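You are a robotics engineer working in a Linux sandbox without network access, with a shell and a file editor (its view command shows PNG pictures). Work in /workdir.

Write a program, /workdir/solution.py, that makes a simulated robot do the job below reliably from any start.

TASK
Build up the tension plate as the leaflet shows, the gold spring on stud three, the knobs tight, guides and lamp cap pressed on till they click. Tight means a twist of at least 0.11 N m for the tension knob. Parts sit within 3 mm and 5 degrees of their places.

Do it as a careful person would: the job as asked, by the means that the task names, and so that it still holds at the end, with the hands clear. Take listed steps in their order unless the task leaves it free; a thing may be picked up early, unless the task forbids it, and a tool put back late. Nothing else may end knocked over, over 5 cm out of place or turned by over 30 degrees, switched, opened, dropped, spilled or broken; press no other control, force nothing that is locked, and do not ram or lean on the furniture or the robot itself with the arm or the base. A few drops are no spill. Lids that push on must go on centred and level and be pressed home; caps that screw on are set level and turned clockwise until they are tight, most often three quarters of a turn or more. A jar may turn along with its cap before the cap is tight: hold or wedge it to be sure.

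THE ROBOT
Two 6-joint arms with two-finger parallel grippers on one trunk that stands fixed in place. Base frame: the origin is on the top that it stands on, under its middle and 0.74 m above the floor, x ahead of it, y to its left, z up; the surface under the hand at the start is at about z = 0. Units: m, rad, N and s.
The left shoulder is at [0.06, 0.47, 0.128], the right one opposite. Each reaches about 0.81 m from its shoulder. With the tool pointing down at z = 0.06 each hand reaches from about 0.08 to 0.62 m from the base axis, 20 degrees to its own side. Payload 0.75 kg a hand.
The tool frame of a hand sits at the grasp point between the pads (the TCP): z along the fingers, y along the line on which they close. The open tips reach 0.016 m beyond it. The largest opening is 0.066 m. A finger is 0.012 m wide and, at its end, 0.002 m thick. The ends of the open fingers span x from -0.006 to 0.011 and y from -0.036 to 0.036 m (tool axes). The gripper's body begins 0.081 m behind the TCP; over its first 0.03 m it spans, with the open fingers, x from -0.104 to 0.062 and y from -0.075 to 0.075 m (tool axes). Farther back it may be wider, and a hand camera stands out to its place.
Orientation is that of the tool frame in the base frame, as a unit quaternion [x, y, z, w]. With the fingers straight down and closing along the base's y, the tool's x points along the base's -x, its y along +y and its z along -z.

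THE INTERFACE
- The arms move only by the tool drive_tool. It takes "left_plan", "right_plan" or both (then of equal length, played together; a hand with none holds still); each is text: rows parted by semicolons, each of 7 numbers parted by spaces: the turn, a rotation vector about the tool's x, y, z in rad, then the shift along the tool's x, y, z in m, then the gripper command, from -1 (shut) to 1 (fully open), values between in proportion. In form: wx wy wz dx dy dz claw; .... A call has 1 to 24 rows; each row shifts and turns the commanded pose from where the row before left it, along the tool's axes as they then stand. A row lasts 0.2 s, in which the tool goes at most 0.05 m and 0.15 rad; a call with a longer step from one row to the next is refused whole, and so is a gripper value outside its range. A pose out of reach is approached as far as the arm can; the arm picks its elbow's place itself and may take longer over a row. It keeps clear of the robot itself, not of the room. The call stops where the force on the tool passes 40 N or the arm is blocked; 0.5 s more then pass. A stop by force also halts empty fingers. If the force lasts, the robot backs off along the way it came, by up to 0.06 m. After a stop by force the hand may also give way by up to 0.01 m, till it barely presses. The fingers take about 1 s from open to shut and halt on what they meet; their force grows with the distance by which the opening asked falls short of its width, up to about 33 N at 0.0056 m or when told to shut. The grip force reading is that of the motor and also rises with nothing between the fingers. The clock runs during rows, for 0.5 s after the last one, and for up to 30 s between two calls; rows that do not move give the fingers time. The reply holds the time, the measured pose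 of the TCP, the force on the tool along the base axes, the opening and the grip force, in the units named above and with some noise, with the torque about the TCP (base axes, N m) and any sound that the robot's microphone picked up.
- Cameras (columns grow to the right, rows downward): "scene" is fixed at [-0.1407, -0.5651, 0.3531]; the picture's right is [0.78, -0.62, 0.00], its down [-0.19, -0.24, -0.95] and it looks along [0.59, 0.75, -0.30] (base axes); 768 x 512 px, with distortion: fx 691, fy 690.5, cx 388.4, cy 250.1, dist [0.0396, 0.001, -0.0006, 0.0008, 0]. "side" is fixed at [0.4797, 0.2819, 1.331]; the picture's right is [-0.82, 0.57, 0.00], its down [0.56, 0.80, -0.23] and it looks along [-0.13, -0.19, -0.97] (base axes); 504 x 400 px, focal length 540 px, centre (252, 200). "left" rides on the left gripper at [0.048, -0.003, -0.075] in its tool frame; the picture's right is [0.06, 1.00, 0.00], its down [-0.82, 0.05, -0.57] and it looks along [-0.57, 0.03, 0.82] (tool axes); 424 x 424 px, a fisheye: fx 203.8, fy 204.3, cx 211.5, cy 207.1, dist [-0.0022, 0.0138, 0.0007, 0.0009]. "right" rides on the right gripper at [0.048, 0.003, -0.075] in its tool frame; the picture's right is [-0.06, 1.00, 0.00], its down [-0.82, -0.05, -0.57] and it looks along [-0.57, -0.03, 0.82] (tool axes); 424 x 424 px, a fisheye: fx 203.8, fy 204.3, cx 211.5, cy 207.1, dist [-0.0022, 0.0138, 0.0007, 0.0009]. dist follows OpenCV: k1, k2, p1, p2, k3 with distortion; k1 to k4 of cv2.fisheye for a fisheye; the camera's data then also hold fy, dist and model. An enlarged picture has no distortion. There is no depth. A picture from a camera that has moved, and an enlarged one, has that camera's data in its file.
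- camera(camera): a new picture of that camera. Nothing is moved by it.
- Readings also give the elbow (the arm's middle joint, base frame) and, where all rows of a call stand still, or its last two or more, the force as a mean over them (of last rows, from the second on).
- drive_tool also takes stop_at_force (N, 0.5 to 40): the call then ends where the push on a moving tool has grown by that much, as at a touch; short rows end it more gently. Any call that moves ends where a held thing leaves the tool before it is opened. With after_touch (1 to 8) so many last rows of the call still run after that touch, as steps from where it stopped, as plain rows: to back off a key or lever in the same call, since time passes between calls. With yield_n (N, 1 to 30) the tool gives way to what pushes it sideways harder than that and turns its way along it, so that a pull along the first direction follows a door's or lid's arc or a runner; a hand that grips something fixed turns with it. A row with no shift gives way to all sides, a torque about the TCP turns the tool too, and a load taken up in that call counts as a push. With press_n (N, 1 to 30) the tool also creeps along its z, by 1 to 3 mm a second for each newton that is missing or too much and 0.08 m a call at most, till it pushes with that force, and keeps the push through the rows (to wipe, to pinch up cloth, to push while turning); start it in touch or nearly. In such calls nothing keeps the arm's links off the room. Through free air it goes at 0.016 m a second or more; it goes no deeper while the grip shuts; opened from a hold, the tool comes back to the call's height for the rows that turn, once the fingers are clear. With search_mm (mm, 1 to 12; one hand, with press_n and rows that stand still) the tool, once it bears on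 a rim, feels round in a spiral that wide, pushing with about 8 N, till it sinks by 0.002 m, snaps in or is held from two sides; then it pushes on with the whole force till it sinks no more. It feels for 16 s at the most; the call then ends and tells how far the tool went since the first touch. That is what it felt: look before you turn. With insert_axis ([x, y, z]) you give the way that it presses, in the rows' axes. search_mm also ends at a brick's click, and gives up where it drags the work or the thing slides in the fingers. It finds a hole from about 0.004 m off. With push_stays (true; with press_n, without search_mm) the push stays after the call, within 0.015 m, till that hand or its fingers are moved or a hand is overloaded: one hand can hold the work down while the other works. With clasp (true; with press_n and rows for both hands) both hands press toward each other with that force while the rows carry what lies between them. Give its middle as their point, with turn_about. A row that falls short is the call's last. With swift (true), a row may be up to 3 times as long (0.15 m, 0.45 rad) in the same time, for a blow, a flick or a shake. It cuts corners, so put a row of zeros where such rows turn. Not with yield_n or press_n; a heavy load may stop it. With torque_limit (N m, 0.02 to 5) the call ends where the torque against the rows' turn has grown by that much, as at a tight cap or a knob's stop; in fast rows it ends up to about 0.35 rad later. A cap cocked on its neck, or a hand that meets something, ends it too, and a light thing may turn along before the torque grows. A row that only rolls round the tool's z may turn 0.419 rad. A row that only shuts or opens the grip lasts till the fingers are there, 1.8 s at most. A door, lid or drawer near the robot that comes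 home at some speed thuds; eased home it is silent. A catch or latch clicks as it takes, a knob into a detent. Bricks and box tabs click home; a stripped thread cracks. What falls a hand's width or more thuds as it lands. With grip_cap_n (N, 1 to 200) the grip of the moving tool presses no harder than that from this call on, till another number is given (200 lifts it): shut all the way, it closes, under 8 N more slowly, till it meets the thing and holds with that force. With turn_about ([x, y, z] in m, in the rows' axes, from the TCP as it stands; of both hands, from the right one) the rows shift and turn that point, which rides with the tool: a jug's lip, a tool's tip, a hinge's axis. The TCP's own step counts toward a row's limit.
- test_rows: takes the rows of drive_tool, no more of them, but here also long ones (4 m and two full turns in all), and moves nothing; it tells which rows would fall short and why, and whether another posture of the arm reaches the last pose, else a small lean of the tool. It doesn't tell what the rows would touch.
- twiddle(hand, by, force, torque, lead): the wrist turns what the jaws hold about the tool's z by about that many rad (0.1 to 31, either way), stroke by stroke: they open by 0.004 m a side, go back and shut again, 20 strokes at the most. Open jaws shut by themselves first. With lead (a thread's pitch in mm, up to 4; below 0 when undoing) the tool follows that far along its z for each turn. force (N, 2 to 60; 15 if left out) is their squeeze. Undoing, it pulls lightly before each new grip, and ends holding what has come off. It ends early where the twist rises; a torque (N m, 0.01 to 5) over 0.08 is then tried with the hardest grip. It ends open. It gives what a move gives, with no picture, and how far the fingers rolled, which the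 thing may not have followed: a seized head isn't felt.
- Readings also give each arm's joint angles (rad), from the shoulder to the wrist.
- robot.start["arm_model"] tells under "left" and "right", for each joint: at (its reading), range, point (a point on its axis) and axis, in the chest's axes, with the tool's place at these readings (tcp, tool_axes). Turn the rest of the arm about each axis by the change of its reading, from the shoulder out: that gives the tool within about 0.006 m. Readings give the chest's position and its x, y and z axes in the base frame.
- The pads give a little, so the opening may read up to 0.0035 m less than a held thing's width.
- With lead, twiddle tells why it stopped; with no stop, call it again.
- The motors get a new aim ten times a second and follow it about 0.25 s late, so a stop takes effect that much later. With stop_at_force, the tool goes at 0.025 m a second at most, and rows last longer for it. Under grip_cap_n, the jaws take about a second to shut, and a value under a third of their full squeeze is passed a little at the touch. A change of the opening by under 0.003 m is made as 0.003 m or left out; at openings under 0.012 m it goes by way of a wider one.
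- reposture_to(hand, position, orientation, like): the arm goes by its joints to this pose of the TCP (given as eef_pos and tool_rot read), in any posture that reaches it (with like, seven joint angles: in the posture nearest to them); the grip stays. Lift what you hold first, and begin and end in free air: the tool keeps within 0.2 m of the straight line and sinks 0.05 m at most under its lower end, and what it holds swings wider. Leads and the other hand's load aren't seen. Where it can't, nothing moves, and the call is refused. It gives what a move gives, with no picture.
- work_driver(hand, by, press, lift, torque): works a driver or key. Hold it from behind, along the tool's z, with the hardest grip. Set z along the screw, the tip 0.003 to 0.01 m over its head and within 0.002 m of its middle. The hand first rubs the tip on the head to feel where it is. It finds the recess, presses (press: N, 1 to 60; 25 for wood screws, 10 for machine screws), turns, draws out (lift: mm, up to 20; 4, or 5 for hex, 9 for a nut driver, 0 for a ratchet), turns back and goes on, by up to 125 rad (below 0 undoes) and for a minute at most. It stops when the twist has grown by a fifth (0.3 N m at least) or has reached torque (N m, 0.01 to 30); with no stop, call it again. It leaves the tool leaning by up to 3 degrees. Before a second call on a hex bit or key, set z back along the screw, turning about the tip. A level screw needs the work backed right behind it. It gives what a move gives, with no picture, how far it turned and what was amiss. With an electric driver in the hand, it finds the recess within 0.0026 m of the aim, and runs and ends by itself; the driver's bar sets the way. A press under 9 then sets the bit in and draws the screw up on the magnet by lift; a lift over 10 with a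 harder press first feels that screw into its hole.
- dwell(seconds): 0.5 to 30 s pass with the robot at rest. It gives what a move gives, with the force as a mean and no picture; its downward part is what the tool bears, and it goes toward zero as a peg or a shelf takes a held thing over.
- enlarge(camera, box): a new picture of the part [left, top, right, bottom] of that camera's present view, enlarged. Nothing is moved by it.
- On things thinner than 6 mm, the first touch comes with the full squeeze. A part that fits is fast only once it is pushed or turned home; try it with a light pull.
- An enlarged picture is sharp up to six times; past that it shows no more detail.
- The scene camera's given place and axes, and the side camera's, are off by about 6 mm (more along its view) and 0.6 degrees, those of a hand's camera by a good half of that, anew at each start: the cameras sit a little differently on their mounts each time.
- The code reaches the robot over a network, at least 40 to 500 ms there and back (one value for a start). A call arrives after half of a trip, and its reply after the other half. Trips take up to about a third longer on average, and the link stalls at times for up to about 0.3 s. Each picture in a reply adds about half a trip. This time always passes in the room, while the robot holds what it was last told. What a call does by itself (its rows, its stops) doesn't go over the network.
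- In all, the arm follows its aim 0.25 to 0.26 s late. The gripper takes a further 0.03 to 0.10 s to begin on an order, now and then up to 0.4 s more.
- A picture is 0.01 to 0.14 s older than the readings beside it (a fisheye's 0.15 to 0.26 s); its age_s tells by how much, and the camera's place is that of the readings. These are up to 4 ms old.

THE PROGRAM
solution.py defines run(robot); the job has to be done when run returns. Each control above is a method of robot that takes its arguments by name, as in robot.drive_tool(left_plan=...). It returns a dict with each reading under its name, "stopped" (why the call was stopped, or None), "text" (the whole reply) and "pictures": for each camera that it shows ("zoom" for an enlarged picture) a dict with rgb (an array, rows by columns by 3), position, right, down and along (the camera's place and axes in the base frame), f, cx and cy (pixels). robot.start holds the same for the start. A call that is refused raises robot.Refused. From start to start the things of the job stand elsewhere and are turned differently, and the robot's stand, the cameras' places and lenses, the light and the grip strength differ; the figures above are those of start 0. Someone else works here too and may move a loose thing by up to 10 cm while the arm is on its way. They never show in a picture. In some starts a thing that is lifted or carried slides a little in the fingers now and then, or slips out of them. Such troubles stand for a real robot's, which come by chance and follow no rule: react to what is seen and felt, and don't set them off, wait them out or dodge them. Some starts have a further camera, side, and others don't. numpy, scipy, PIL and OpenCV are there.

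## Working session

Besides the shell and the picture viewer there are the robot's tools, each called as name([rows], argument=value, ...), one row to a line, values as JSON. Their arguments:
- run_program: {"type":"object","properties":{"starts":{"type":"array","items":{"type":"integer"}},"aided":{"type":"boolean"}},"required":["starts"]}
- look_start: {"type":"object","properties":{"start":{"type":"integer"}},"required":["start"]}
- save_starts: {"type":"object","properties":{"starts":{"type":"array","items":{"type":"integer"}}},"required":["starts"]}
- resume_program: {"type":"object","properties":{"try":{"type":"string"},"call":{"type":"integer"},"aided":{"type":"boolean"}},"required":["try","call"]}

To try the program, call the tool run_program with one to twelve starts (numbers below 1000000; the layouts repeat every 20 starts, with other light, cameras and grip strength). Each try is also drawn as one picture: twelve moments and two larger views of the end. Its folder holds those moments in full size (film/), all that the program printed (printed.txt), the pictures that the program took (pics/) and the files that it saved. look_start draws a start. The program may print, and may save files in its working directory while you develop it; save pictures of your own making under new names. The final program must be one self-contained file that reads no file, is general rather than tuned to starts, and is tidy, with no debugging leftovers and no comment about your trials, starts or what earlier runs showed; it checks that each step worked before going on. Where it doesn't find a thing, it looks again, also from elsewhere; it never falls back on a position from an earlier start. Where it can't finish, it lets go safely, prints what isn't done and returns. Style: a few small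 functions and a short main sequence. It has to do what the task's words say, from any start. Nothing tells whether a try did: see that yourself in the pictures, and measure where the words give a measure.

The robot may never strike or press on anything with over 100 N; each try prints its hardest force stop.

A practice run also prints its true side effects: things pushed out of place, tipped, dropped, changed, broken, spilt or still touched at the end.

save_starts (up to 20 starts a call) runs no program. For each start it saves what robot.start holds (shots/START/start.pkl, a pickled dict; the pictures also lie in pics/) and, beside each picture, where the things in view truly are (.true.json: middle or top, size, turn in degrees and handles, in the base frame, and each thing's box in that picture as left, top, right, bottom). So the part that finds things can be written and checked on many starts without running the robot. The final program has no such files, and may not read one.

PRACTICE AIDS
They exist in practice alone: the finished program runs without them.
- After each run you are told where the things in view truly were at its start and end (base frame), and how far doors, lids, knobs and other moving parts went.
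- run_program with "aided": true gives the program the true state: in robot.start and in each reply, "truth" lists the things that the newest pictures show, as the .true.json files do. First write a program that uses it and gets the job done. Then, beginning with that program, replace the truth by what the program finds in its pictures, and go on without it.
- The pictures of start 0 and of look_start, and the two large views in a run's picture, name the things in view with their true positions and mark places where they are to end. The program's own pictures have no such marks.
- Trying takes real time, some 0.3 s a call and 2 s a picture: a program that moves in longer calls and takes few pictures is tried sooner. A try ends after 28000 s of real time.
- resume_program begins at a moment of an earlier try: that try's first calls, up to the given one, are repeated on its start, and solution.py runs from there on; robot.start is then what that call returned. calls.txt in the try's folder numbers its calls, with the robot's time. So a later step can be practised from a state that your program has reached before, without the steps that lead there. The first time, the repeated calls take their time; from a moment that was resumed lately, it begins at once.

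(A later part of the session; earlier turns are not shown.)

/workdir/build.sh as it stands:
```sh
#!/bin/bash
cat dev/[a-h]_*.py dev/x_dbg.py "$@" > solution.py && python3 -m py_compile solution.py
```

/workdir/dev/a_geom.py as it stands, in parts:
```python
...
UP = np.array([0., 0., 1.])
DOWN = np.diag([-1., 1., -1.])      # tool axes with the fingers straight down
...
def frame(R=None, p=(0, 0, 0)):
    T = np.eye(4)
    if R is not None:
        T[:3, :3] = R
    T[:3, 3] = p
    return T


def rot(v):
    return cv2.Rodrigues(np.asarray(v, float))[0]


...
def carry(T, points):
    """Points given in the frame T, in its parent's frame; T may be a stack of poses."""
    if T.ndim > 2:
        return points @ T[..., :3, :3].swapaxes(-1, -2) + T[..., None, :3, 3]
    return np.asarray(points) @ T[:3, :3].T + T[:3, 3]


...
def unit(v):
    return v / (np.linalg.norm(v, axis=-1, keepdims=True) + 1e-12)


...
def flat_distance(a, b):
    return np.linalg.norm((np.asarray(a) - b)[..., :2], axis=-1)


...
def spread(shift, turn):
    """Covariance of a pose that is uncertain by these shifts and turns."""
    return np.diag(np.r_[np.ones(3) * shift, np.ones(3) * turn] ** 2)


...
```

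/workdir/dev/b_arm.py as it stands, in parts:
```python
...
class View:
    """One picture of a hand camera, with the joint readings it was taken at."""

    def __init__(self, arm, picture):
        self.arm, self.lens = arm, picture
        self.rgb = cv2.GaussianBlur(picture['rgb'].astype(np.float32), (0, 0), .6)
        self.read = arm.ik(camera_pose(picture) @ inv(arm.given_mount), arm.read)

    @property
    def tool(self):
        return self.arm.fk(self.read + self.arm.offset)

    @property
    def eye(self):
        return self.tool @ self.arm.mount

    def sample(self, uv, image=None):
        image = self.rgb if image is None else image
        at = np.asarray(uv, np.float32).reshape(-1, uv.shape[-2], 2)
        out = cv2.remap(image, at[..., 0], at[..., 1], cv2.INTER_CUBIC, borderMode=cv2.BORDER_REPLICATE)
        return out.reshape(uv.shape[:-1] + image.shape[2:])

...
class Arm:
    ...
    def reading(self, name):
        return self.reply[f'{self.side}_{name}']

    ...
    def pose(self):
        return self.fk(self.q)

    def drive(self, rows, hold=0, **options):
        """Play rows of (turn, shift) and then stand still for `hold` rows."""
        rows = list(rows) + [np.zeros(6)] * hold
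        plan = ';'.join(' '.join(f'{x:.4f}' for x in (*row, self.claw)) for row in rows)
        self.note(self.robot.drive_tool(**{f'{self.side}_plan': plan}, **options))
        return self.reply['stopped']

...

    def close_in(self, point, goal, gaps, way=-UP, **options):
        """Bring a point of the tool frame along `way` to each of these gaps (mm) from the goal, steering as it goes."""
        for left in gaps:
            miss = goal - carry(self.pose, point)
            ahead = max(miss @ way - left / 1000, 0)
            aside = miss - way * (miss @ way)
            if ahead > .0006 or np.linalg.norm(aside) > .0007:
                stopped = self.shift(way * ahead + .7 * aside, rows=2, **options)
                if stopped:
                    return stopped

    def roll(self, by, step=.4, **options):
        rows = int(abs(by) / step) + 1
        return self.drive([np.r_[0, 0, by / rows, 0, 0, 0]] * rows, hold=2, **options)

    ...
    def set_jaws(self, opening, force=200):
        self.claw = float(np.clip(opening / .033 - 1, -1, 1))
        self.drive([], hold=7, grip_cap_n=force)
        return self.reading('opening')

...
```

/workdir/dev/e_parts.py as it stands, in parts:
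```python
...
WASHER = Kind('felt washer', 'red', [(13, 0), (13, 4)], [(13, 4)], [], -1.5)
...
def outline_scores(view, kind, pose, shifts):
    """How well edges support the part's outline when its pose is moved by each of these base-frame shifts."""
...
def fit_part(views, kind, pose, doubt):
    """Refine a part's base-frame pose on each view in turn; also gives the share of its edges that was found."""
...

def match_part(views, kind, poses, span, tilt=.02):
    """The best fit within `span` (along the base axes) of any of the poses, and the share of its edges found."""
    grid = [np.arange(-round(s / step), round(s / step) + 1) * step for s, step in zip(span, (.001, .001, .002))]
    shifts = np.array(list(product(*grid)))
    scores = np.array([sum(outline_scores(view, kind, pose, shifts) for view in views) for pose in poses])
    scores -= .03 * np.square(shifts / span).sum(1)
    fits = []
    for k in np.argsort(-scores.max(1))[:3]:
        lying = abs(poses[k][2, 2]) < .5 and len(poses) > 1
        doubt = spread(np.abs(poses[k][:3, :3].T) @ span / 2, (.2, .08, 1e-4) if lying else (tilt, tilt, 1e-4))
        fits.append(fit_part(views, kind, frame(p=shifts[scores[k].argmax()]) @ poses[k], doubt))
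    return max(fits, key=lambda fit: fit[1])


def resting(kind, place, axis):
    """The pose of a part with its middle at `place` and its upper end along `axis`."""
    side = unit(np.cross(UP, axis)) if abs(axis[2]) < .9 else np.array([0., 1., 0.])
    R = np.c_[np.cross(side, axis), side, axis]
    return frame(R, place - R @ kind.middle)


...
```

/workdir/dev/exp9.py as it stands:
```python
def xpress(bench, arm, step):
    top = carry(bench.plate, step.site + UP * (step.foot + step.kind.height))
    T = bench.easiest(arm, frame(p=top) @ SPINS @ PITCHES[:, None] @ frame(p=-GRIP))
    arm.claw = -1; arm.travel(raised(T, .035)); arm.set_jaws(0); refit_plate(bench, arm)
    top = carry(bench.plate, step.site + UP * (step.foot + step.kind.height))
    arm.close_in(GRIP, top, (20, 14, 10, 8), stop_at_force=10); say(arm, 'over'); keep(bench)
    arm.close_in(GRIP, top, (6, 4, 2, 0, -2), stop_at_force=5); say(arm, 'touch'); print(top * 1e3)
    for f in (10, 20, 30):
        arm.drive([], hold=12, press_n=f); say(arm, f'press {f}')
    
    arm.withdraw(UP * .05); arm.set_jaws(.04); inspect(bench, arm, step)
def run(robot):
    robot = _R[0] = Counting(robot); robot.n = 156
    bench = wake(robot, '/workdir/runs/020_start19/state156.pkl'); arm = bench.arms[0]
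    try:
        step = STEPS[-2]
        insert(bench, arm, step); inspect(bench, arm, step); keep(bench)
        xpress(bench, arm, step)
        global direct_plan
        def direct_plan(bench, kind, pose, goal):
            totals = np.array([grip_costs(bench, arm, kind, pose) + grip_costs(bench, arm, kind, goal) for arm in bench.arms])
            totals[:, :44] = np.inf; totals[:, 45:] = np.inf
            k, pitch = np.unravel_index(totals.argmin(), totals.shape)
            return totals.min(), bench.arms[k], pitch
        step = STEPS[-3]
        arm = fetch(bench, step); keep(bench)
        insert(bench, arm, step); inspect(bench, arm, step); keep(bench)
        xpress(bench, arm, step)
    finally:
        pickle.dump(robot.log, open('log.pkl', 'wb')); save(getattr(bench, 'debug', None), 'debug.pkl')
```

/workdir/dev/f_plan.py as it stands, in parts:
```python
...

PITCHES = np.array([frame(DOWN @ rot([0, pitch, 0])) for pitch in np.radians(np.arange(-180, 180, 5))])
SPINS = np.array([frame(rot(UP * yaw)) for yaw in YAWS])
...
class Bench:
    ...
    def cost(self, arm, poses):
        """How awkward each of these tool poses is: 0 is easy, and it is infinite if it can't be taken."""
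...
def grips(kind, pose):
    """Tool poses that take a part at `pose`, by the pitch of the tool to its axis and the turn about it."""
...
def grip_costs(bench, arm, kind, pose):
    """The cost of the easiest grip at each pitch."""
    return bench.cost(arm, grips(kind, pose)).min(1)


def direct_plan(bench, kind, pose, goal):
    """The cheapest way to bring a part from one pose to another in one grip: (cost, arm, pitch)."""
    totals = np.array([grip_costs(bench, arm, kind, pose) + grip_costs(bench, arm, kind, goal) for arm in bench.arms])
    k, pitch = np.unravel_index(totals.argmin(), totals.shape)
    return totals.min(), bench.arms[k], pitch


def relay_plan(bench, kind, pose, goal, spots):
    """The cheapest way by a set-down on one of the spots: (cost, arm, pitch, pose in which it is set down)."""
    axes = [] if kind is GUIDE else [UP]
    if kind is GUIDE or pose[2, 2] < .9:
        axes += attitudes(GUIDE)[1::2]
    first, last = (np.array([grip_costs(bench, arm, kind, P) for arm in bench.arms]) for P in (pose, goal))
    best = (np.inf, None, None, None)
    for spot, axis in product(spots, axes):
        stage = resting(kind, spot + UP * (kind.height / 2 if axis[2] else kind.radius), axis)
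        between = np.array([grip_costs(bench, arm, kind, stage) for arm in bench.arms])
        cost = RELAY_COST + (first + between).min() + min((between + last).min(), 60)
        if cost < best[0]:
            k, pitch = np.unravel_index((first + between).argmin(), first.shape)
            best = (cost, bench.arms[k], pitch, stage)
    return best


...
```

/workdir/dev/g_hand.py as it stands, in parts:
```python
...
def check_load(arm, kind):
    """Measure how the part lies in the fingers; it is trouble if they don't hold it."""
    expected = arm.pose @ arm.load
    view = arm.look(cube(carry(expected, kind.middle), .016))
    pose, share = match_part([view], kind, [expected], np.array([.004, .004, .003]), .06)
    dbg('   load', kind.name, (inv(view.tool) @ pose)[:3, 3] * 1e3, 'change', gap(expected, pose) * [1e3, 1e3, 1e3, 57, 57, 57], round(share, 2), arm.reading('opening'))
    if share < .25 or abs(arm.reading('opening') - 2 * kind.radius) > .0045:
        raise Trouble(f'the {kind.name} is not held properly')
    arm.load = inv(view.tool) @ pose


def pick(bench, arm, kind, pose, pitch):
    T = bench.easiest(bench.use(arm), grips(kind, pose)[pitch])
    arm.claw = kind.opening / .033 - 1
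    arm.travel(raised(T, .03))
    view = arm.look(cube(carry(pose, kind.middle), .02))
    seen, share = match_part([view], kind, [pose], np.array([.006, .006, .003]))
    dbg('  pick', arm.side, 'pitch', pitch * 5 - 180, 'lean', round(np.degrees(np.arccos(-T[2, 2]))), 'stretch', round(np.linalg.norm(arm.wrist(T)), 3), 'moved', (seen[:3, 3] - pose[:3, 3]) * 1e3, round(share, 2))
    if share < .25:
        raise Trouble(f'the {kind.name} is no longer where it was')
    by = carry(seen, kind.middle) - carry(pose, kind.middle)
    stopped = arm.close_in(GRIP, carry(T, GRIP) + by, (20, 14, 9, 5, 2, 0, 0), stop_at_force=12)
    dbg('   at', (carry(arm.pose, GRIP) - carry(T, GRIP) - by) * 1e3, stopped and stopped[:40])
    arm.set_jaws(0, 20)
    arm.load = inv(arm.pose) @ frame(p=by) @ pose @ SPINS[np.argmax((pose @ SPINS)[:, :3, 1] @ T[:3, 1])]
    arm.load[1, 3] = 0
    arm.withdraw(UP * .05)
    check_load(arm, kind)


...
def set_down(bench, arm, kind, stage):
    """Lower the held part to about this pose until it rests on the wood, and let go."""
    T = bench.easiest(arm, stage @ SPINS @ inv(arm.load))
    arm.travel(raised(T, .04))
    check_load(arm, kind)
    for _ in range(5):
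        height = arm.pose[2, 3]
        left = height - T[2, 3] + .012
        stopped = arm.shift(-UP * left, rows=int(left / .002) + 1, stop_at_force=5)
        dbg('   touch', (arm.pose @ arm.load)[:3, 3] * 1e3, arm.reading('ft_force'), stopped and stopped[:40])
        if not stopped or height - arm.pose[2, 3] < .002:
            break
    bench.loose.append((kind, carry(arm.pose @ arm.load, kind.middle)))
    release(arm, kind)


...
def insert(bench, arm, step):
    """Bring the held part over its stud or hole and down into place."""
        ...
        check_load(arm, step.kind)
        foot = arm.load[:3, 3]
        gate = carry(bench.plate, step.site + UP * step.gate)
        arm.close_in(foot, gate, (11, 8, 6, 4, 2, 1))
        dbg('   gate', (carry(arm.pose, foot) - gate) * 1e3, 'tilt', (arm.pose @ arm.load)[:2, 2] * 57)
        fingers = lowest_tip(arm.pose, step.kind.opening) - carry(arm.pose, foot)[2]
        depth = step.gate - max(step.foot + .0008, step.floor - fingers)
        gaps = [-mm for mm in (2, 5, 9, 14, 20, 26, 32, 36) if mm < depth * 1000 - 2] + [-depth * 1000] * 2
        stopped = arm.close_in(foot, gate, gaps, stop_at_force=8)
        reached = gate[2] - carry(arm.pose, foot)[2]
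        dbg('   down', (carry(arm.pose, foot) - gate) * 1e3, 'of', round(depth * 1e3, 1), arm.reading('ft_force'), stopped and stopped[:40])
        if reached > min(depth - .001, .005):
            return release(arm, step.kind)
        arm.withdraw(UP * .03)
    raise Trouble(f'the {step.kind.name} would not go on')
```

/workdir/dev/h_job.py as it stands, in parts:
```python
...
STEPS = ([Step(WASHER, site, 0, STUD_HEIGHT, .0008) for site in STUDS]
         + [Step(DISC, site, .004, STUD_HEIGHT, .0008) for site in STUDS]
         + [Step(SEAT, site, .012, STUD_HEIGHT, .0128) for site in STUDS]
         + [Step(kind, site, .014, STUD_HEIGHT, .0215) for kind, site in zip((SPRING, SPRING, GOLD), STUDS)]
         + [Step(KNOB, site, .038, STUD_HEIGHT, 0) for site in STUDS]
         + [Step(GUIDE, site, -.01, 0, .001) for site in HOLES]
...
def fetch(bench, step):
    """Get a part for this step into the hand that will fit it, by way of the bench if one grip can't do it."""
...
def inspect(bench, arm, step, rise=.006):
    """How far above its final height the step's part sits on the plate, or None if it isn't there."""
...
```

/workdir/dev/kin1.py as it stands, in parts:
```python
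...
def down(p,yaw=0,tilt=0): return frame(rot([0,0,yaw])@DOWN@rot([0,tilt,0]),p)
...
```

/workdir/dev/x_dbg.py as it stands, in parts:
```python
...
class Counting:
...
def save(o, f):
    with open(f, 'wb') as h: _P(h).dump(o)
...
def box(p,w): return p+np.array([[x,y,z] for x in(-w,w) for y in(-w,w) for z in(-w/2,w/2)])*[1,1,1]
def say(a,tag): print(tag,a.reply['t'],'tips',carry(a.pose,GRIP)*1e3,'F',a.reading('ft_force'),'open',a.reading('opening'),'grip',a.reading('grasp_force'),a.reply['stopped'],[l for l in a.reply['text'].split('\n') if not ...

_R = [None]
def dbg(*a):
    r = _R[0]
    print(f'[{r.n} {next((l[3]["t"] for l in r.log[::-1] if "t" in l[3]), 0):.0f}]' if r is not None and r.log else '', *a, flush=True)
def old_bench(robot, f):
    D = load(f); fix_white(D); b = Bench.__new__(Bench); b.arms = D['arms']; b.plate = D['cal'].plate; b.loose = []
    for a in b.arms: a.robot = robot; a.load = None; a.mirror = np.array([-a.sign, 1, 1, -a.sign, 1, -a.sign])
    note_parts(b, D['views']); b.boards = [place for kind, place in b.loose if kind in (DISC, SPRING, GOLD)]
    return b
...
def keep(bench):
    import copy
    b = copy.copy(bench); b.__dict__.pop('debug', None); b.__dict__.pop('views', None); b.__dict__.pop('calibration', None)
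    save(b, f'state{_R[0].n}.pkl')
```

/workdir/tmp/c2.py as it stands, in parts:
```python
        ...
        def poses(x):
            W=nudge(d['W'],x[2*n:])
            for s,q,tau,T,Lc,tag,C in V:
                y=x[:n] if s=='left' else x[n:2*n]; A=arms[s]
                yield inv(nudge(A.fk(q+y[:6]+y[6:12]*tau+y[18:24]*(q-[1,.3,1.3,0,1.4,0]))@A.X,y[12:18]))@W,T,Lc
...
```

View /workdir/tmp/a.png

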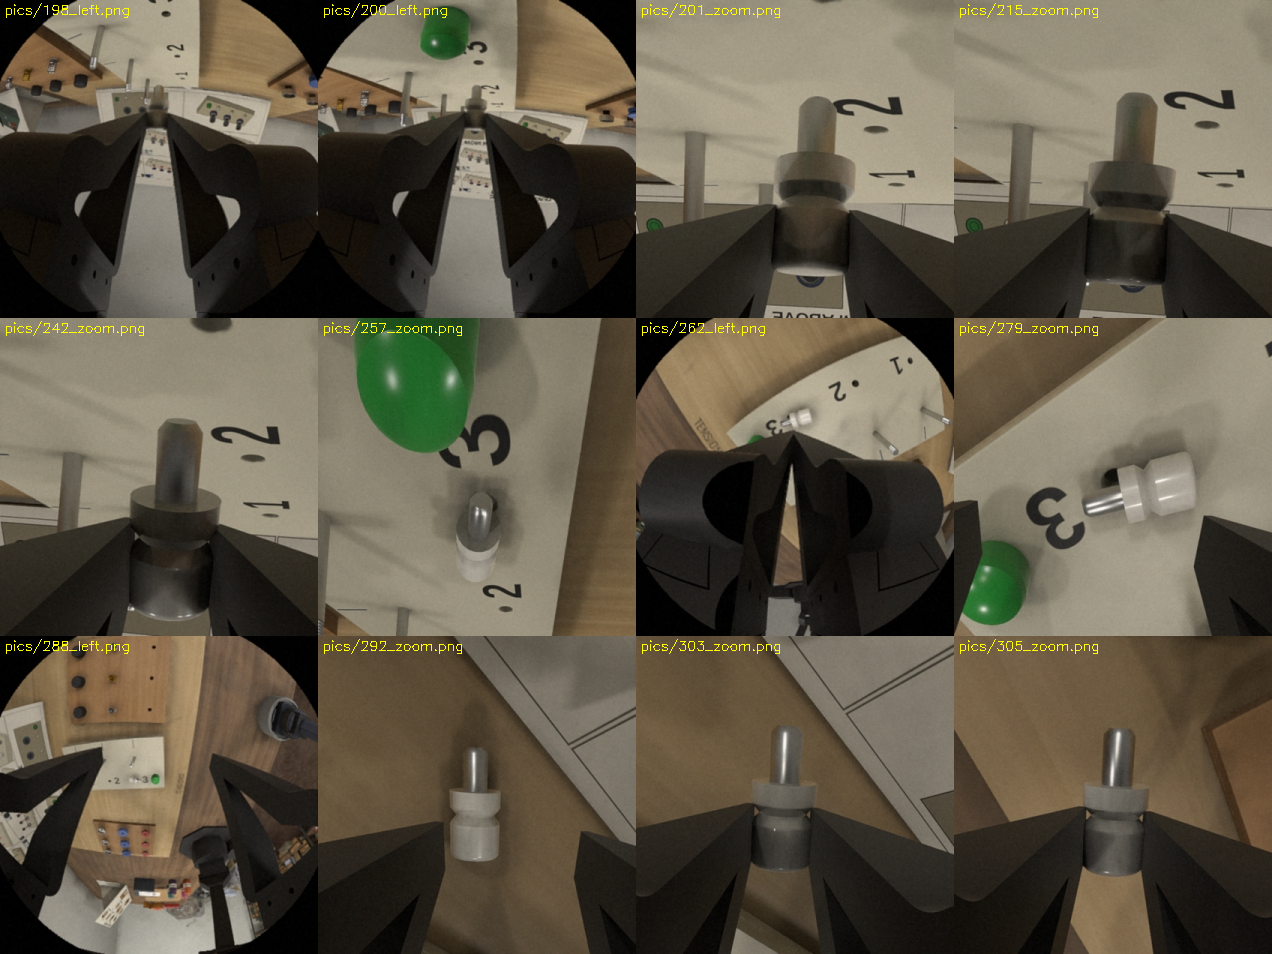

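```bash
cd /workdir; python3 - <<'E'
s=open('dev/e_parts.py').read()
a=s.index('def match_part('); b=s.index('def resting(')
s=s[:a]+'''def match_part(views, kind, poses, span, axes=np.eye(3), tilt=.02):
    """The best fit within `span` (along these axes) of any of the poses, and the share of its edges found."""
    grid = np.array(list(product(*[np.arange(-round(s / step), round(s / step) + 1) * step
                                   for s, step in zip(span, (.001, .001, .002))])))
    scores = np.array([sum(outline_scores(view, kind, pose, grid @ axes.T) for view in views) for pose in poses])
    scores -= .03 * np.square(grid / span).sum(1)
    fits = []
    for k in np.argsort(-scores.max(1))[:3]:
        doubt = spread(0, (.2, .08, 1e-4) if abs(poses[k][2, 2]) < .5 and len(poses) > 1 else (tilt, tilt, 1e-4))
        shift = poses[k][:3, :3].T @ axes * span / 2
        doubt[:3, :3] = shift @ shift.T
        fits.append(fit_part(views, kind, frame(p=axes @ grid[scores[k].argmax()]) @ poses[k], doubt))
    return max(fits, key=lambda fit: fit[1])


def track_part(view, kind, pose, span, tilt=.02):
    """Find a part again in one view, which tells little of shifts along its line of sight."""
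    sight = unit(carry(pose, kind.middle) - view.eye[:3, 3])
    across = unit(np.cross(view.eye[:3, 1], sight))
    return match_part([view], kind, [pose], [span, span, .0009], np.c_[across, np.cross(sight, across), sight], tilt)


'''+s[b:]
open('dev/e_parts.py','w').write(s)

s=open('dev/b_arm.py').read()
a=s.index('    def close_in('); b=s.index('    def roll(')
s=s[:a]+'''    def close_in(self, point, goal, gaps, force=None):
        """Lower a point of the tool frame to each of these heights (mm) over the goal, steering as it goes.
        Tells whether it met a resistance of this force on the way."""
        free, options = self.push, {'stop_at_force': force} if force else {}
        for left in gaps:
            miss = goal + UP * left / 1000 - carry(self.pose, point)
            if miss[2] < -.0006 or flat_distance(miss, 0) > .0007:
                if self.shift([*.7 * miss[:2], min(miss[2], 0)], rows=2, **options) or self.push - free > (force or 15):
                    return True
        return False

'''+s[b:]
s=s.replace('''    def drive(self, rows''','''    @property
    def push(self):
        """The force with which the hand bears down."""
        return self.reading('ft_force')[2]

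    def drive(self, rows''')
open('dev/b_arm.py','w').write(s)

s=open('dev/g_hand.py').read()
s=s.replace("match_part([view], kind, [expected], np.array([.004, .004, .003]), .06)","track_part(view, kind, expected, .004, .06)")
s=s.replace("match_part([view], kind, [pose], np.array([.006, .006, .003]))","track_part(view, kind, pose, .006)")
s=s.replace("(20, 14, 9, 5, 2, 0, 0), stop_at_force=12)","(20, 14, 9, 5, 2, 0, 0), 12)").replace("stopped and stopped[:40]","stopped and 'STOP'")
s=s.replace("arm.set_jaws(0, 20)","arm.set_jaws(0, 20 if kind is WASHER else 200)")
s=s.replace("rows=int(left / .002) + 1","rows=int(left / .003) + 1")
s=s.replace("gaps, stop_at_force=8)","gaps, 8)")
s=s.replace('''        if reached > min(depth - .001, .005):
''','''        if reached < min(depth - .001, .005):
            arm.drive([], hold=6, press_n=8, search_mm=4, insert_axis=(-arm.pose[2, :3]).tolist())
            reached = gate[2] - carry(arm.pose, foot)[2]
            dbg('   search', (carry(arm.pose, foot) - gate) * 1e3, arm.reading('ft_force'), extra(arm))
        if reached > min(depth - .001, .005):
''')
open('dev/g_hand.py','w').write(s)

s=open('dev/f_plan.py').read()
s=s.replace("PITCHES = np.array([frame(DOWN @ rot([0, pitch, 0])) for pitch in np.radians(np.arange(-180, 180, 5))])","""DEGREES = np.arange(-180, 180, 5)
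PITCHES = np.array([frame(DOWN @ rot([0, pitch, 0])) for pitch in np.radians(DEGREES)])
POOR_VIEW = np.where(DEGREES < -20, np.inf, np.maximum(-DEGREES, 0) / 10)  # with the camera on the low side""")
s=s.replace('''    return bench.cost(arm, grips(kind, pose)).min(1)''','''    poses = grips(kind, pose)
    return np.where(poses[..., 2, 2] < -.6, bench.cost(arm, poses), np.inf).min(1)''')
s=s.replace('''for arm in bench.arms])
    k, pitch = np.unravel_index(totals''','''for arm in bench.arms]) + POOR_VIEW
    k, pitch = np.unravel_index(totals''')
s=s.replace("min((between + last).min(), 60)","min((between + last + POOR_VIEW).min(), 60)")
open('dev/f_plan.py','w').write(s)

s=open('dev/x_dbg.py').read()
s+='''
def extra(a): return [l for l in a.reply['text'].split('\\n') if not l.startswith(('left', 'right', 'chest', 't:', 'stops so', 'truth'))]
'''
s=s.replace("a.reply['stopped'],[l for l in a.reply['text'].split('\\n') if not l.startswith(('left','right','chest','t:'))])","extra(a))")
open('dev/x_dbg.py','w').write(s)

s=open('dev/exp9.py').read()
s=s[:s.index('def run')].replace("stop_at_force=10","10").replace("stop_at_force=5","5").replace("; keep(bench)","")
s+='''def run(robot):
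    robot = _R[0] = Counting(robot); robot.n = 82
    bench = old_bench(robot, '/workdir/runs/013_start19/state82.pkl')
    try:
        for step in STEPS[-4:-1]:
            arm = fetch(bench, step); keep(bench)
            insert(bench, arm, step); inspect(bench, arm, step); keep(bench)
            xpress(bench, arm, step)
    finally:
        pickle.dump(robot.log, open('log.pkl', 'wb')); save(getattr(bench, 'debug', None), 'debug.pkl')
'''
open('dev/exp9.py','w').write(s)
E
python3 tmp/q1.py | grep -v "  0.0 left" | grep -v "^[0-9]"; ./build.sh dev/exp9.py
```

```text
silver spring  direct   8.1 left 20 (0.03s)
silver spring  direct  17.8 right 40 (0.02s) relay   7.0 right 0 [0.17 0.   0.01] [0. 0. 1.] then 0.0 left 0 (0.22s)
gold spring    direct  13.7 left 35 (0.02s) relay   7.0 right 0 [0.17 0.   0.01] [0. 0. 1.] then 0.0 left 0 (0.22s)
tension knob   direct  11.9 left 25 (0.02s) relay   7.9 right 0 [0.17 0.   0.01] [0. 0. 1.] then 0.0 left 0 (0.21s)
tension knob   direct  19.4 left 40 (0.02s) relay   7.0 right 0 [0.17 0.   0.01] [0. 0. 1.] then 0.0 left 0 (0.20s)
tension knob   direct   inf left -180 (0.02s) relay   7.0 right 0 [0.17 0.   0.01] [0. 0. 1.] then 0.0 left 0 (0.19s)
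thread guide   direct  15.7 left 45 (0.02s) relay  24.2 left -90 [0.22 0.09 0.01] [-0.5  -0.87  0.  ] then 15.7 left 45 (0.63s)
thread guide   direct  17.3 right 45 (0.01s) relay  22.8 right -90 [ 0.18 -0.07  0.01] [-0.87 -0.5   0.  ] then 15.7 right 40 (0.59s)
thread guide   direct   inf left -180 (0.01s) relay  23.1 right -90 [ 0.16 -0.05  0.01] [0.5  0.87 0.  ] then 16.1 left 40 (0.58s)
lamp cap       direct  12.3 left 20 (0.02s) relay  10.7 right 0 [ 0.17 -0.04  0.01] [0. 0. 1.] then 3.7 left 0 (0.14s)
felt washer    direct   6.9 left 10 (0.04s)
felt washer    direct   2.3 left 0 (0.03s)
tension disc   direct   7.0 left 10 (0.03s)
tension disc   direct   2.3 left 5 (0.03s)
spring seat    direct   7.1 left 10 (0.02s)
spring seat    direct   2.5 left 0 (0.02s)
silver spring  direct   0.0 right 0 (0.03s)
silver spring  direct   3.9 right 0 (0.02s)
gold spring    direct  10.9 right 20 (0.02s) relay   7.0 right 0 [ 0.17 -0.04  0.01] [0. 0. 1.] then 0.0 left 0 (0.20s)
tension knob   direct   0.0 right 0 (0.02s)
tension knob   direct   4.4 right 0 (0.02s)
tension knob   direct  10.2 right 25 (0.02s) relay   7.0 right 0 [ 0.17 -0.04  0.01] [0. 0. 1.] then 0.0 left 0 (0.18s)
thread guide   direct   inf left -180 (0.01s) relay  22.7 left -90 [0.16 0.05 0.01] [ 0.5  -0.87  0.  ] then 15.7 right 40 (0.58s)
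thread guide   direct   inf left -180 (0.01s) relay  31.0 right 110 [ 0.18 -0.07  0.01] [-0.87 -0.5   0.  ] then 16.3 right 40 (0.57s)
thread guide   direct  22.5 right 45 (0.01s) relay  25.6 right -90 [ 0.18 -0.07  0.01] [-0.87 -0.5   0.  ] then 18.6 right 40 (0.54s)
lamp cap       direct   inf left -180 (0.02s) relay  40.6 left -140 [0.16 0.08 0.02] [ 0.87 -0.5   0.  ] then 15.7 left 40 (0.63s)
silver spring  direct   0.4 left 0 (0.02s)
silver spring  direct  10.3 left 25 (0.02s) relay   7.0 right 0 [ 0.17 -0.04  0.01] [0. 0. 1.] then 0.0 left 0 (0.21s)
gold spring    direct   4.9 left 10 (0.03s)
tension knob   direct   4.7 left 0 (0.02s)
tension knob   direct   9.1 left 15 (0.02s) relay  12.5 right 15 [ 0.17 -0.04  0.01] [0. 0. 1.] then 0.0 left 0 (0.18s)
tension knob   direct  13.5 right 25 (0.02s) relay   7.7 right 0 [ 0.17 -0.04  0.01] [0. 0. 1.] then 0.0 left 0 (0.18s)
thread guide   direct   inf left -180 (0.01s) relay  41.2 left 60 [0.18 0.07 0.01] [-0.87  0.5   0.  ] then 18.8 left 40 (0.57s)
thread guide   direct   inf left -180 (0.01s) relay  24.3 left -90 [0.18 0.07 0.01] [-0.87  0.5   0.  ] then 17.3 left 40 (0.57s)
thread guide   direct  26.6 left 40 (0.01s) relay  25.5 right -90 [ 0.16 -0.09  0.01] [0.87 0.5  0.  ] then 18.5 left 45 (0.53s)
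```

resume_program(try="013_start19", call=82)

```text
start 19: the program ran to its end; ended at 835 s after 253 calls; force stops 0; side effects: none; picture: runs/022_start19/film.png
truly, at the start (base frame, m): tension plate middle [0.367, 0.161, 0.039], turned -174.0 degrees; felt washer middle [0.289, 0.509, 0.027], turned 0.0 degrees; tension disc middle [0.359, 0.508, 0.029], turned 0.0 degrees; spring seat middle [0.429, 0.508, 0.029], turned 0.0 degrees; spring middle [0.358, -0.086, 0.03], turned 0.0 degrees; felt washer middle [0.289, 0.447, 0.027], turned 0.0 degrees; tension disc middle [0.359, 0.446, 0.029], turned 0.0 degrees; spring seat middle [0.429, 0.446, 0.029], turned 0.0 degrees; spring middle [0.358, 0.038, 0.03], turned 0.0 degrees; felt washer middle [0.289, 0.385, 0.027], turned 0.0 degrees; tension disc middle [0.359, 0.384, 0.029], turned 0.0 degrees; spring seat middle [0.429, 0.384, 0.029], turned 0.0 degrees; spring middle [0.358, -0.024, 0.03], turned 0.0 degrees; tension knob middle [0.428, 0.038, 0.031], turned 0.0 degrees; thread guide middle [0.515, 0.219, 0.013], turned 44.0 degrees; tension knob middle [0.428, -0.024, 0.031], turned 0.0 degrees
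truly, at the end (base frame, m): tension plate middle [0.366, 0.165, 0.039], turned -176.0 degrees; felt washer middle [0.289, 0.508, 0.027], turned 0.0 degrees; tension disc middle [0.359, 0.508, 0.029], turned 0.0 degrees; spring seat middle [0.429, 0.508, 0.029], turned 0.0 degrees; spring middle [0.359, -0.086, 0.03], turned 0.0 degrees; felt washer middle [0.289, 0.446, 0.027], turned 0.0 degrees; tension disc middle [0.359, 0.446, 0.029], turned 0.0 degrees; spring seat middle [0.429, 0.446, 0.029], turned 0.0 degrees; spring middle [0.359, 0.038, 0.03], turned 0.0 degrees; felt washer middle [0.289, 0.384, 0.027], turned 0.0 degrees; tension disc middle [0.359, 0.384, 0.029], turned 0.0 degrees; spring seat middle [0.429, 0.384, 0.029], turned 0.0 degrees; spring middle [0.359, -0.024, 0.03], turned 0.0 degrees; tension knob middle [0.429, 0.038, 0.031], turned 0.0 degrees; thread guide middle [0.42, 0.35, 0.012], turned -80.0 degrees; tension knob middle [0.429, -0.024, 0.031], turned 0.0 degrees
[ 178.92 -210.1     7.6 ] [-0.1, 0.3, 2.6] STOP
[263 671]    touch [ 179.03 -209.91    7.59] [-1.2, -0.6, 2.2] STOP
[269 683] measured thread guide spot [ 172.15 -198.35    7.18] foot [ 180.15 -209.9     8.11] axis [-0.53  0.85  0.04] [0.33 0.61]
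[269 683]  direct 16.3 left 40
[274 702]   pick left pitch 40 lean 50 stretch 0.527 moved [ 1.25  0.56 -1.26] 0.62
[281 712]    at [-0.69  0.38 -1.28] False
[284 718]    load thread guide [-9.91 -0.9  30.35] change [-0.68 -1.19  0.2  -5.46 -1.37  0.  ] 0.47 0.0116
[287 728]    plate [-0.16  0.53 -0.23 -1.98  2.12 -1.91] [0.61 0.46 0.59 0.92]
[287 728]   insert left cost 20.1 stretch 0.31 rim 0.7972972972972973
[289 730]    plate [ 0.02  0.16 -0.22 -2.08  1.98 -0.35] [0.66 0.51 0.72 0.89]
[290 730]    load thread guide [-9.35 -1.23 30.61] change [ 0.64 -0.42 -0.16  0.14  2.69  0.  ] 0.38 0.0116
[296 740]    gate [0.93 0.87 1.99] tilt [-2.55  0.02]
[298 743]    down [ 3.69  1.15 -1.44] of 9.2 [0.9, -1.6, -0.8] STOP
[299 761]    search [ 4.93  1.62 -2.76] [-4.7, -0.1, 9.5] ['the left tool went since the first touch: [0.0008, 0.0011, -0.0014]']
[302 765]    plate [  0.69  -3.67  -0.42  -2.34   1.41 -29.42] [0.69 0.49 0.69 0.86]
[303 765]    load thread guide [-9.18 -0.36 30.74] change [ 0.74  1.16 -0.17  3.75  1.21 -0.  ] 0.41 0.0116
[309 775]    gate [ 0.23 -0.32  2.49] tilt [-2.12  4.56]
[311 778]    down [ 5.42 -0.48  1.11] of 9.2 [0.1, 3.6, 16.1] STOP
[312 792]    search [10.59  1.06 -8.85] [0.5, -0.3, 0.1] ['the left tool went since the first touch: [0.0067, 0.0025, -0.0094]', 'stopped in row 6 (left hand): it sank and bears again, or is held from two sides; the commanded pose is now the measured one']
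[315 797]    plate [ 0.07  0.07  0.43 -2.23  0.99  0.76] [0.7  0.68 0.59 0.92]
[316 797]   inspect thread guide [ 0.11 -0.05 -0.53  0.42 -0.3   0.  ] 0.17
[319 805]    plate [-0.15  0.01  0.02 -0.64  0.98 -1.22] [0.74 0.22 0.45 0.19]
over 811.7 tips [317.05 194.98  55.28] F [1.0, -0.7, 1.8] open 0.0 grip 23.1 []
touch 818.9 tips [316.96 195.77  45.27] F [0.4, 0.1, 0.6] open 0.0 grip 23.1 []
[317.03 195.1   47.13]
press 10 822.2 tips [317.33 194.98  36.5 ] F [-2.6, 0.7, 8.5] open 0.0 grip 22.8 []
press 20 825.4 tips [317.4  194.98  36.42] F [-4.7, 3.7, 20.9] open 0.0 grip 23.3 []
press 30 828.6 tips [317.59 194.72  36.37] F [-8.4, 9.2, 32.4] open 0.0 grip 23.4 []
[334 834]    plate [-0.96 -0.83  0.86  0.56  1.47  0.31] [0.59 0.65 0.49 0.  ]
[335 834]   inspect thread guide [-0.15 -0.03  3.86  0.07  0.02 -0.  ] 0.14
```

```bash
cd /workdir; cut -c1-260 runs/022_start19/printed.txt
```

```text
[86 249] measured thread guide spot [518.07 217.35  20.  ] foot [532.67 225.68  13.97] axis [-0.74 -0.67  0.01] [0.23 0.63]
[86 249]  direct inf left -180
[90 264]  relay 36.3 left -80 [[-0.5  -0.87  0.  ]
 [ 0.18  0.21  0.01]]
[94 280]   pick left pitch -80 lean 18 stretch 0.47 moved [ 0.88 -0.   -0.02] 0.58
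[101 290]    at [ 0.87  0.31 -0.68] False
[104 296]    load thread guide [22.33  1.16 19.35] change [ 0.2   1.23  0.3   0.62 -3.86  0.  ] 0.49 0.0116
[107 303]    load thread guide [22.38  0.88 19.32] change [-0.2  -0.6   0.87 -0.06  4.33  0.  ] 0.51 0.0116
[108 308]    touch [179.21 212.43   8.84] [-0.3, 0.9, 0.4] STOP
[109 309]    touch [179.67 211.47   8.64] [-0.3, -0.5, 0.4] STOP
[115 322] measured thread guide spot [173.11 199.79   7.47] foot [178.45 210.97   7.04] axis [-0.48 -0.88  0.  ] [0.27 0.69]
[115 322]  direct 18.9 left 45
[119 337]   pick left pitch 45 lean 45 stretch 0.411 moved [-0.2   0.3   0.03] 0.68
[125 346]    at [-0.01  0.38 -0.48] False
[128 352]    load thread guide [-11.61   0.02  28.98] change [ 0.22  0.17 -0.38 -0.11 -0.66 -0.  ] 0.75 0.0116
[132 366]    plate [ 0.3  -0.74 -0.32 -0.3  -0.26  1.57] [0.73 0.27 0.12 0.43]
[132 366]   insert left cost 28.4 stretch 0.346 rim 0.25675675675675674
[134 368]    plate [-0.17  0.31  0.01 -0.99  0.05 -0.72] [0.65 0.   0.24 1.  ]
[135 368]    load thread guide [-9.03 -0.   30.19] change [-1.6  -0.11  0.68 -1.74  1.18 -0.  ] 0.49 0.0116
[141 378]    gate [-0.04 -0.75  1.62] tilt [-1.52 -1.46]
[144 382]    down [ 4.6  -3.16  1.34] of 9.2 [1.4, 0.3, 2.2] STOP
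[145 400]    search [14.07 -1.61 -3.09] [8.6, 0.9, 7.3] ['the left tool went since the first touch: [0.0064, 0.0021, -0.0048]']
[148 405]    plate [ 0.25  0.35 -0.11 -0.86 -0.47 -0.55] [0.66 0.03 0.24 0.97]
[149 405]    load thread guide [-9.89  0.15 30.43] change [ 1.54  0.46 -0.77  1.47  0.26  0.  ] 0.29 0.0116
[155 415]    gate [0.28 0.72 0.82] tilt [-0.63  1.96]
[158 419]    down [ 4.37  0.19 -2.15] of 9.2 [-3.0, 3.4, 13.5] STOP
[159 436]    search [ 1.59  1.05 -7.53] [4.7, -3.6, 7.2] ['the left tool went since the first touch: [-0.0025, 0.0012, -0.0054]']
[162 441]    plate [-0.16 -0.06  0.21 -1.67 -0.65  0.39] [0.86 0.38 0.36 1.  ]
[163 441]   inspect thread guide [ 0.13 -0.   -1.93 -0.02 -0.15 -0.  ] 0.12
[167 452]    plate [ 0.03 -0.42  0.73  0.3   0.26  0.86] [0.66 0.   0.05 0.57]
over 458.6 tips [447.38 204.79  54.85] F [-0.1, 0.5, 0.8] open 0.0 grip 22.9 []
touch 465.7 tips [449.06 203.11  46.57] F [1.0, -1.2, 1.5] open 0.0 grip 23.2 []
[448.24 203.95  47.8 ]
press 10 469.0 tips [448.75 203.13  43.19] F [-3.3, 2.9, 9.8] open 0.0 grip 23.0 []
press 20 472.2 tips [446.2  196.06  30.92] F [-6.4, 2.2, 22.4] open 0.0 grip 23.2 []
press 30 475.4 tips [446.41 196.03  30.97] F [-9.9, 4.4, 32.6] open 0.0 grip 23.2 []
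[182 481]    plate [-0.69  0.28  0.03  0.41  2.26  9.8 ] [0.24 0.38 0.38 0.35]
[183 481]   inspect thread guide [-0.04 -0.08 -1.42 -0.22  0.03  0.  ] 0.05
[187 490] measured thread guide spot [236.81  13.44  20.  ] foot [246.27   0.19  13.02] axis [-0.67  0.75  0.02] [0.15 0.68]
[187 490]  direct 20.6 left 40
[191 504]   pick left pitch 40 lean 52 stretch 0.361 moved [ 0.16  0.83 -0.64] 0.75
[198 514]    at [ 0.99 -0.26  0.02] False
[201 519]    load thread guide [-5.7  -0.54 32.42] change [-0.13 -0.84 -0.22 -2.46 -0.1  -0.  ] 0.44 0.0116
[204 530]    plate [-0.1  -0.47 -0.9  -1.89 -0.45 -8.28] [0.68 0.32 0.5  0.97]
[204 530]   insert left cost 18.3 stretch 0.315 rim 0.5945945945945946
[206 533]    plate [ 0.52  0.46  0.18 -2.71 -0.06 -2.31] [0.72 0.16 0.54 0.89]
[207 533]    load thread guide [-5.64 -0.11 32.73] change [ 0.89  0.43 -0.53  1.25 -0.15 -0.  ] 0.42 0.0112
[213 542]    gate [-0.12  0.54  1.58] tilt [0.55 1.49]
[216 546]    down [ 3.71 -0.92 -3.92] of 9.2 [-3.0, 4.5, 11.8] STOP
[217 563]    search [ 0.84  0.33 -5.89] [3.7, -3.9, 3.5] ['the left tool went since the first touch: [-0.0026, 0.0029, -0.0021]']
[220 569]    plate [ 0.25 -0.01  0.06 -2.2   0.52  0.91] [0.91 0.46 0.68 0.92]
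[221 569]   inspect thread guide [ 0.04 -0.46  4.93  2.14 -0.58 -0.  ] 0.42
[225 580]    plate [-0.39 -0.54  0.25 -0.21 -0.13  0.51] [0.57 0.11 0.07 0.84]
over 586.1 tips [383.5  197.75  55.33] F [0.5, -0.5, 1.2] open 0.0 grip 23.9 []
touch 589.3 tips [383.74 197.04  53.54] F [-1.1, 1.0, 0.7] open 0.0 grip 23.9 ["stopped in row 3 (left hand): the force on the tool changed by as much as was asked; the commanded pose now lies on the row's line, as far along as the tool got"]
[382.95 197.45  47.42]
press 10 592.5 tips [386.99 193.89  53.01] F [-1.2, 0.0, 10.2] open 0.0 grip 24.0 []
press 20 595.7 tips [388.16 192.7   52.63] F [-3.4, 3.1, 20.7] open 0.0 grip 24.1 []
press 30 598.9 tips [388.55 192.15  52.68] F [-7.6, 5.5, 30.9] open 0.0 grip 23.7 []
[237 604]    plate [ 0.27 -0.03  0.15  0.55  0.33  1.36] [0.51 0.03 0.5  0.65]
[238 604]   inspect thread guide [-0.94  1.54  4.97  0.3  -1.99 -0.  ] 0.53
[243 619] measured thread guide spot [ 468.14 -131.56   20.  ] foot [ 487.58 -135.27   12.82] axis [-1.    0.08  0.04] [0.26 0.63]
[243 619]  direct inf left -180
[245 624]  relay 24.7 right -90 [[-0.5   0.87  0.  ]
 [ 0.18 -0.21  0.01]]
[249 641]   pick right pitch -90 lean 0 stretch 0.536 moved [-0.09  0.1   0.09] 0.54
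[255 650]    at [ 0.53 -0.29  0.16] False
[258 655]    load thread guide [21.7   0.68 12.37] change [-0.26  0.27  0.68  2.05  2.44  0.  ] 0.44 0.0116
[261 664]    load thread guide [21.41  0.24 12.21] change [-0.41 -0.7   0.55 -1.11  1.68 -0.  ] 0.47 0.0116
[262 669]    touch [ 178.92 -210.1     7.6 ] [-0.1, 0.3, 2.6] STOP
[263 671]    touch [ 179.03 -209.91    7.59] [-1.2, -0.6, 2.2] STOP
[269 683] measured thread guide spot [ 172.15 -198.35    7.18] foot [ 180.15 -209.9     8.11] axis [-0.53  0.85  0.04] [0.33 0.61]
[269 683]  direct 16.3 left 40
[274 702]   pick left pitch 40 lean 50 stretch 0.527 moved [ 1.25  0.56 -1.26] 0.62
[281 712]    at [-0.69  0.38 -1.28] False
[284 718]    load thread guide [-9.91 -0.9  30.35] change [-0.68 -1.19  0.2  -5.46 -1.37  0.  ] 0.47 0.0116
[287 728]    plate [-0.16  0.53 -0.23 -1.98  2.12 -1.91] [0.61 0.46 0.59 0.92]
[287 728]   insert left cost 20.1 stretch 0.31 rim 0.7972972972972973
[289 730]    plate [ 0.02  0.16 -0.22 -2.08  1.98 -0.35] [0.66 0.51 0.72 0.89]
[290 730]    load thread guide [-9.35 -1.23 30.61] change [ 0.64 -0.42 -0.16  0.14  2.69  0.  ] 0.38 0.0116
[296 740]    gate [0.93 0.87 1.99] tilt [-2.55  0.02]
[298 743]    down [ 3.69  1.15 -1.44] of 9.2 [0.9, -1.6, -0.8] STOP
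[299 761]    search [ 4.93  1.62 -2.76] [-4.7, -0.1, 9.5] ['the left tool went since the first touch: [0.0008, 0.0011, -0.0014]']
[302 765]    plate [  0.69  -3.67  -0.42  -2.34   1.41 -29.42] [0.69 0.49 0.69 0.86]
[303 765]    load thread guide [-9.18 -0.36 30.74] change [ 0.74  1.16 -0.17  3.75  1.21 -0.  ] 0.41 0.0116
[309 775]    gate [ 0.23 -0.32  2.49] tilt [-2.12  4.56]
[311 778]    down [ 5.42 -0.48  1.11] of 9.2 [0.1, 3.6, 16.1] STOP
[312 792]    search [10.59  1.06 -8.85] [0.5, -0.3, 0.1] ['the left tool went since the first touch: [0.0067, 0.0025, -0.0094]', 'stopped in row 6 (left hand): it sank and bears again, or is held from two sides; the commanded pose is now the measured one']
[315 797]    plate [ 0.07  0.07  0.43 -2.23  0.99  0.76] [0.7  0.68 0.59 0.92]
[316 797]   inspect thread guide [ 0.11 -0.05 -0.53  0.42 -0.3   0.  ] 0.17
[319 805]    plate [-0.15  0.01  0.02 -0.64  0.98 -1.22] [0.74 0.22 0.45 0.19]
over 811.7 tips [317.05 194.98  55.28] F [1.0, -0.7, 1.8] open 0.0 grip 23.1 []
touch 818.9 tips [316.96 195.77  45.27] F [0.4, 0.1, 0.6] open 0.0 grip 23.1 []
[317.03 195.1   47.13]
press 10 822.2 tips [317.33 194.98  36.5 ] F [-2.6, 0.7, 8.5] open 0.0 grip 22.8 []
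press 20 825.4 tips [317.4  194.98  36.42] F [-4.7, 3.7, 20.9] open 0.0 grip 23.3 []
press 30 828.6 tips [317.59 194.72  36.37] F [-8.4, 9.2, 32.4] open 0.0 grip 23.4 []
[334 834]    plate [-0.96 -0.83  0.86  0.56  1.47  0.31] [0.59 0.65 0.49 0.  ]
[335 834]   inspect thread guide [-0.15 -0.03  3.86  0.07  0.02 -0.  ] 0.14
```

```bash
cd /workdir/runs/022_start19; ls -l --time-style=+%T pics/*.png | awk '{print $6,$7}' | sed 's/pics\///' | tr '\n' ' '; ls film; nproc; uptime
```

```text
00:00:00 112_zoom.png 00:00:00 115_zoom.png 00:00:00 120_left.png 00:00:00 125_zoom.png 00:00:00 136_zoom.png 00:00:00 139_zoom.png 00:00:00 146_zoom.png 00:00:00 148_zoom.png 00:00:00 153_zoom.png 00:00:00 163_zoom.png 00:00:00 168_left.png 00:00:00 170_left.png 00:00:00 171_zoom.png 00:00:00 185_left.png 00:00:00 186_zoom.png 00:00:00 200_left.png 00:00:00 201_zoom.png 00:00:00 205_left.png 00:00:00 221_left.png 00:00:00 222_zoom.png 00:00:00 225_zoom.png 00:00:00 227_zoom.png 00:00:00 231_zoom.png 00:00:00 242_zoom.png 00:00:00 245_left.png 00:00:00 247_left.png 00:00:00 248_zoom.png 00:00:00 262_left.png 00:00:00 263_zoom.png 00:00:00 268_left.png 00:00:00 280_left.png 00:00:00 281_zoom.png 00:00:00 285_zoom.png 00:00:00 287_zoom.png 00:00:00 289_right.png 00:00:00 293_zoom.png 00:00:00 303_zoom.png 00:00:00 306_zoom.png 00:00:00 313_zoom.png 00:00:00 315_zoom.png 00:00:00 320_zoom.png 00:00:00 331_zoom.png 00:00:00 334_left.png 00:00:00 336_left.png 00:00:00 337_zoom.png 00:00:00 350_left.png 00:00:00 351_zoom.png 00:00:00 363_left.png 00:00:00 364_zoom.png 00:00:00 368_left.png 00:00:00 383_left.png 00:00:00 384_zoom.png 00_235s.png
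01_264s.png
02_295s.png
03_328s.png
04_366s.png
05_436s.png
06_487s.png
07_542s.png
08_611s.png
09_680s.png
10_761s.png
11_835s.png
2
 02:26:06 up  3:20,  0 users,  load average: 0.01, 0.02, 0.00
```

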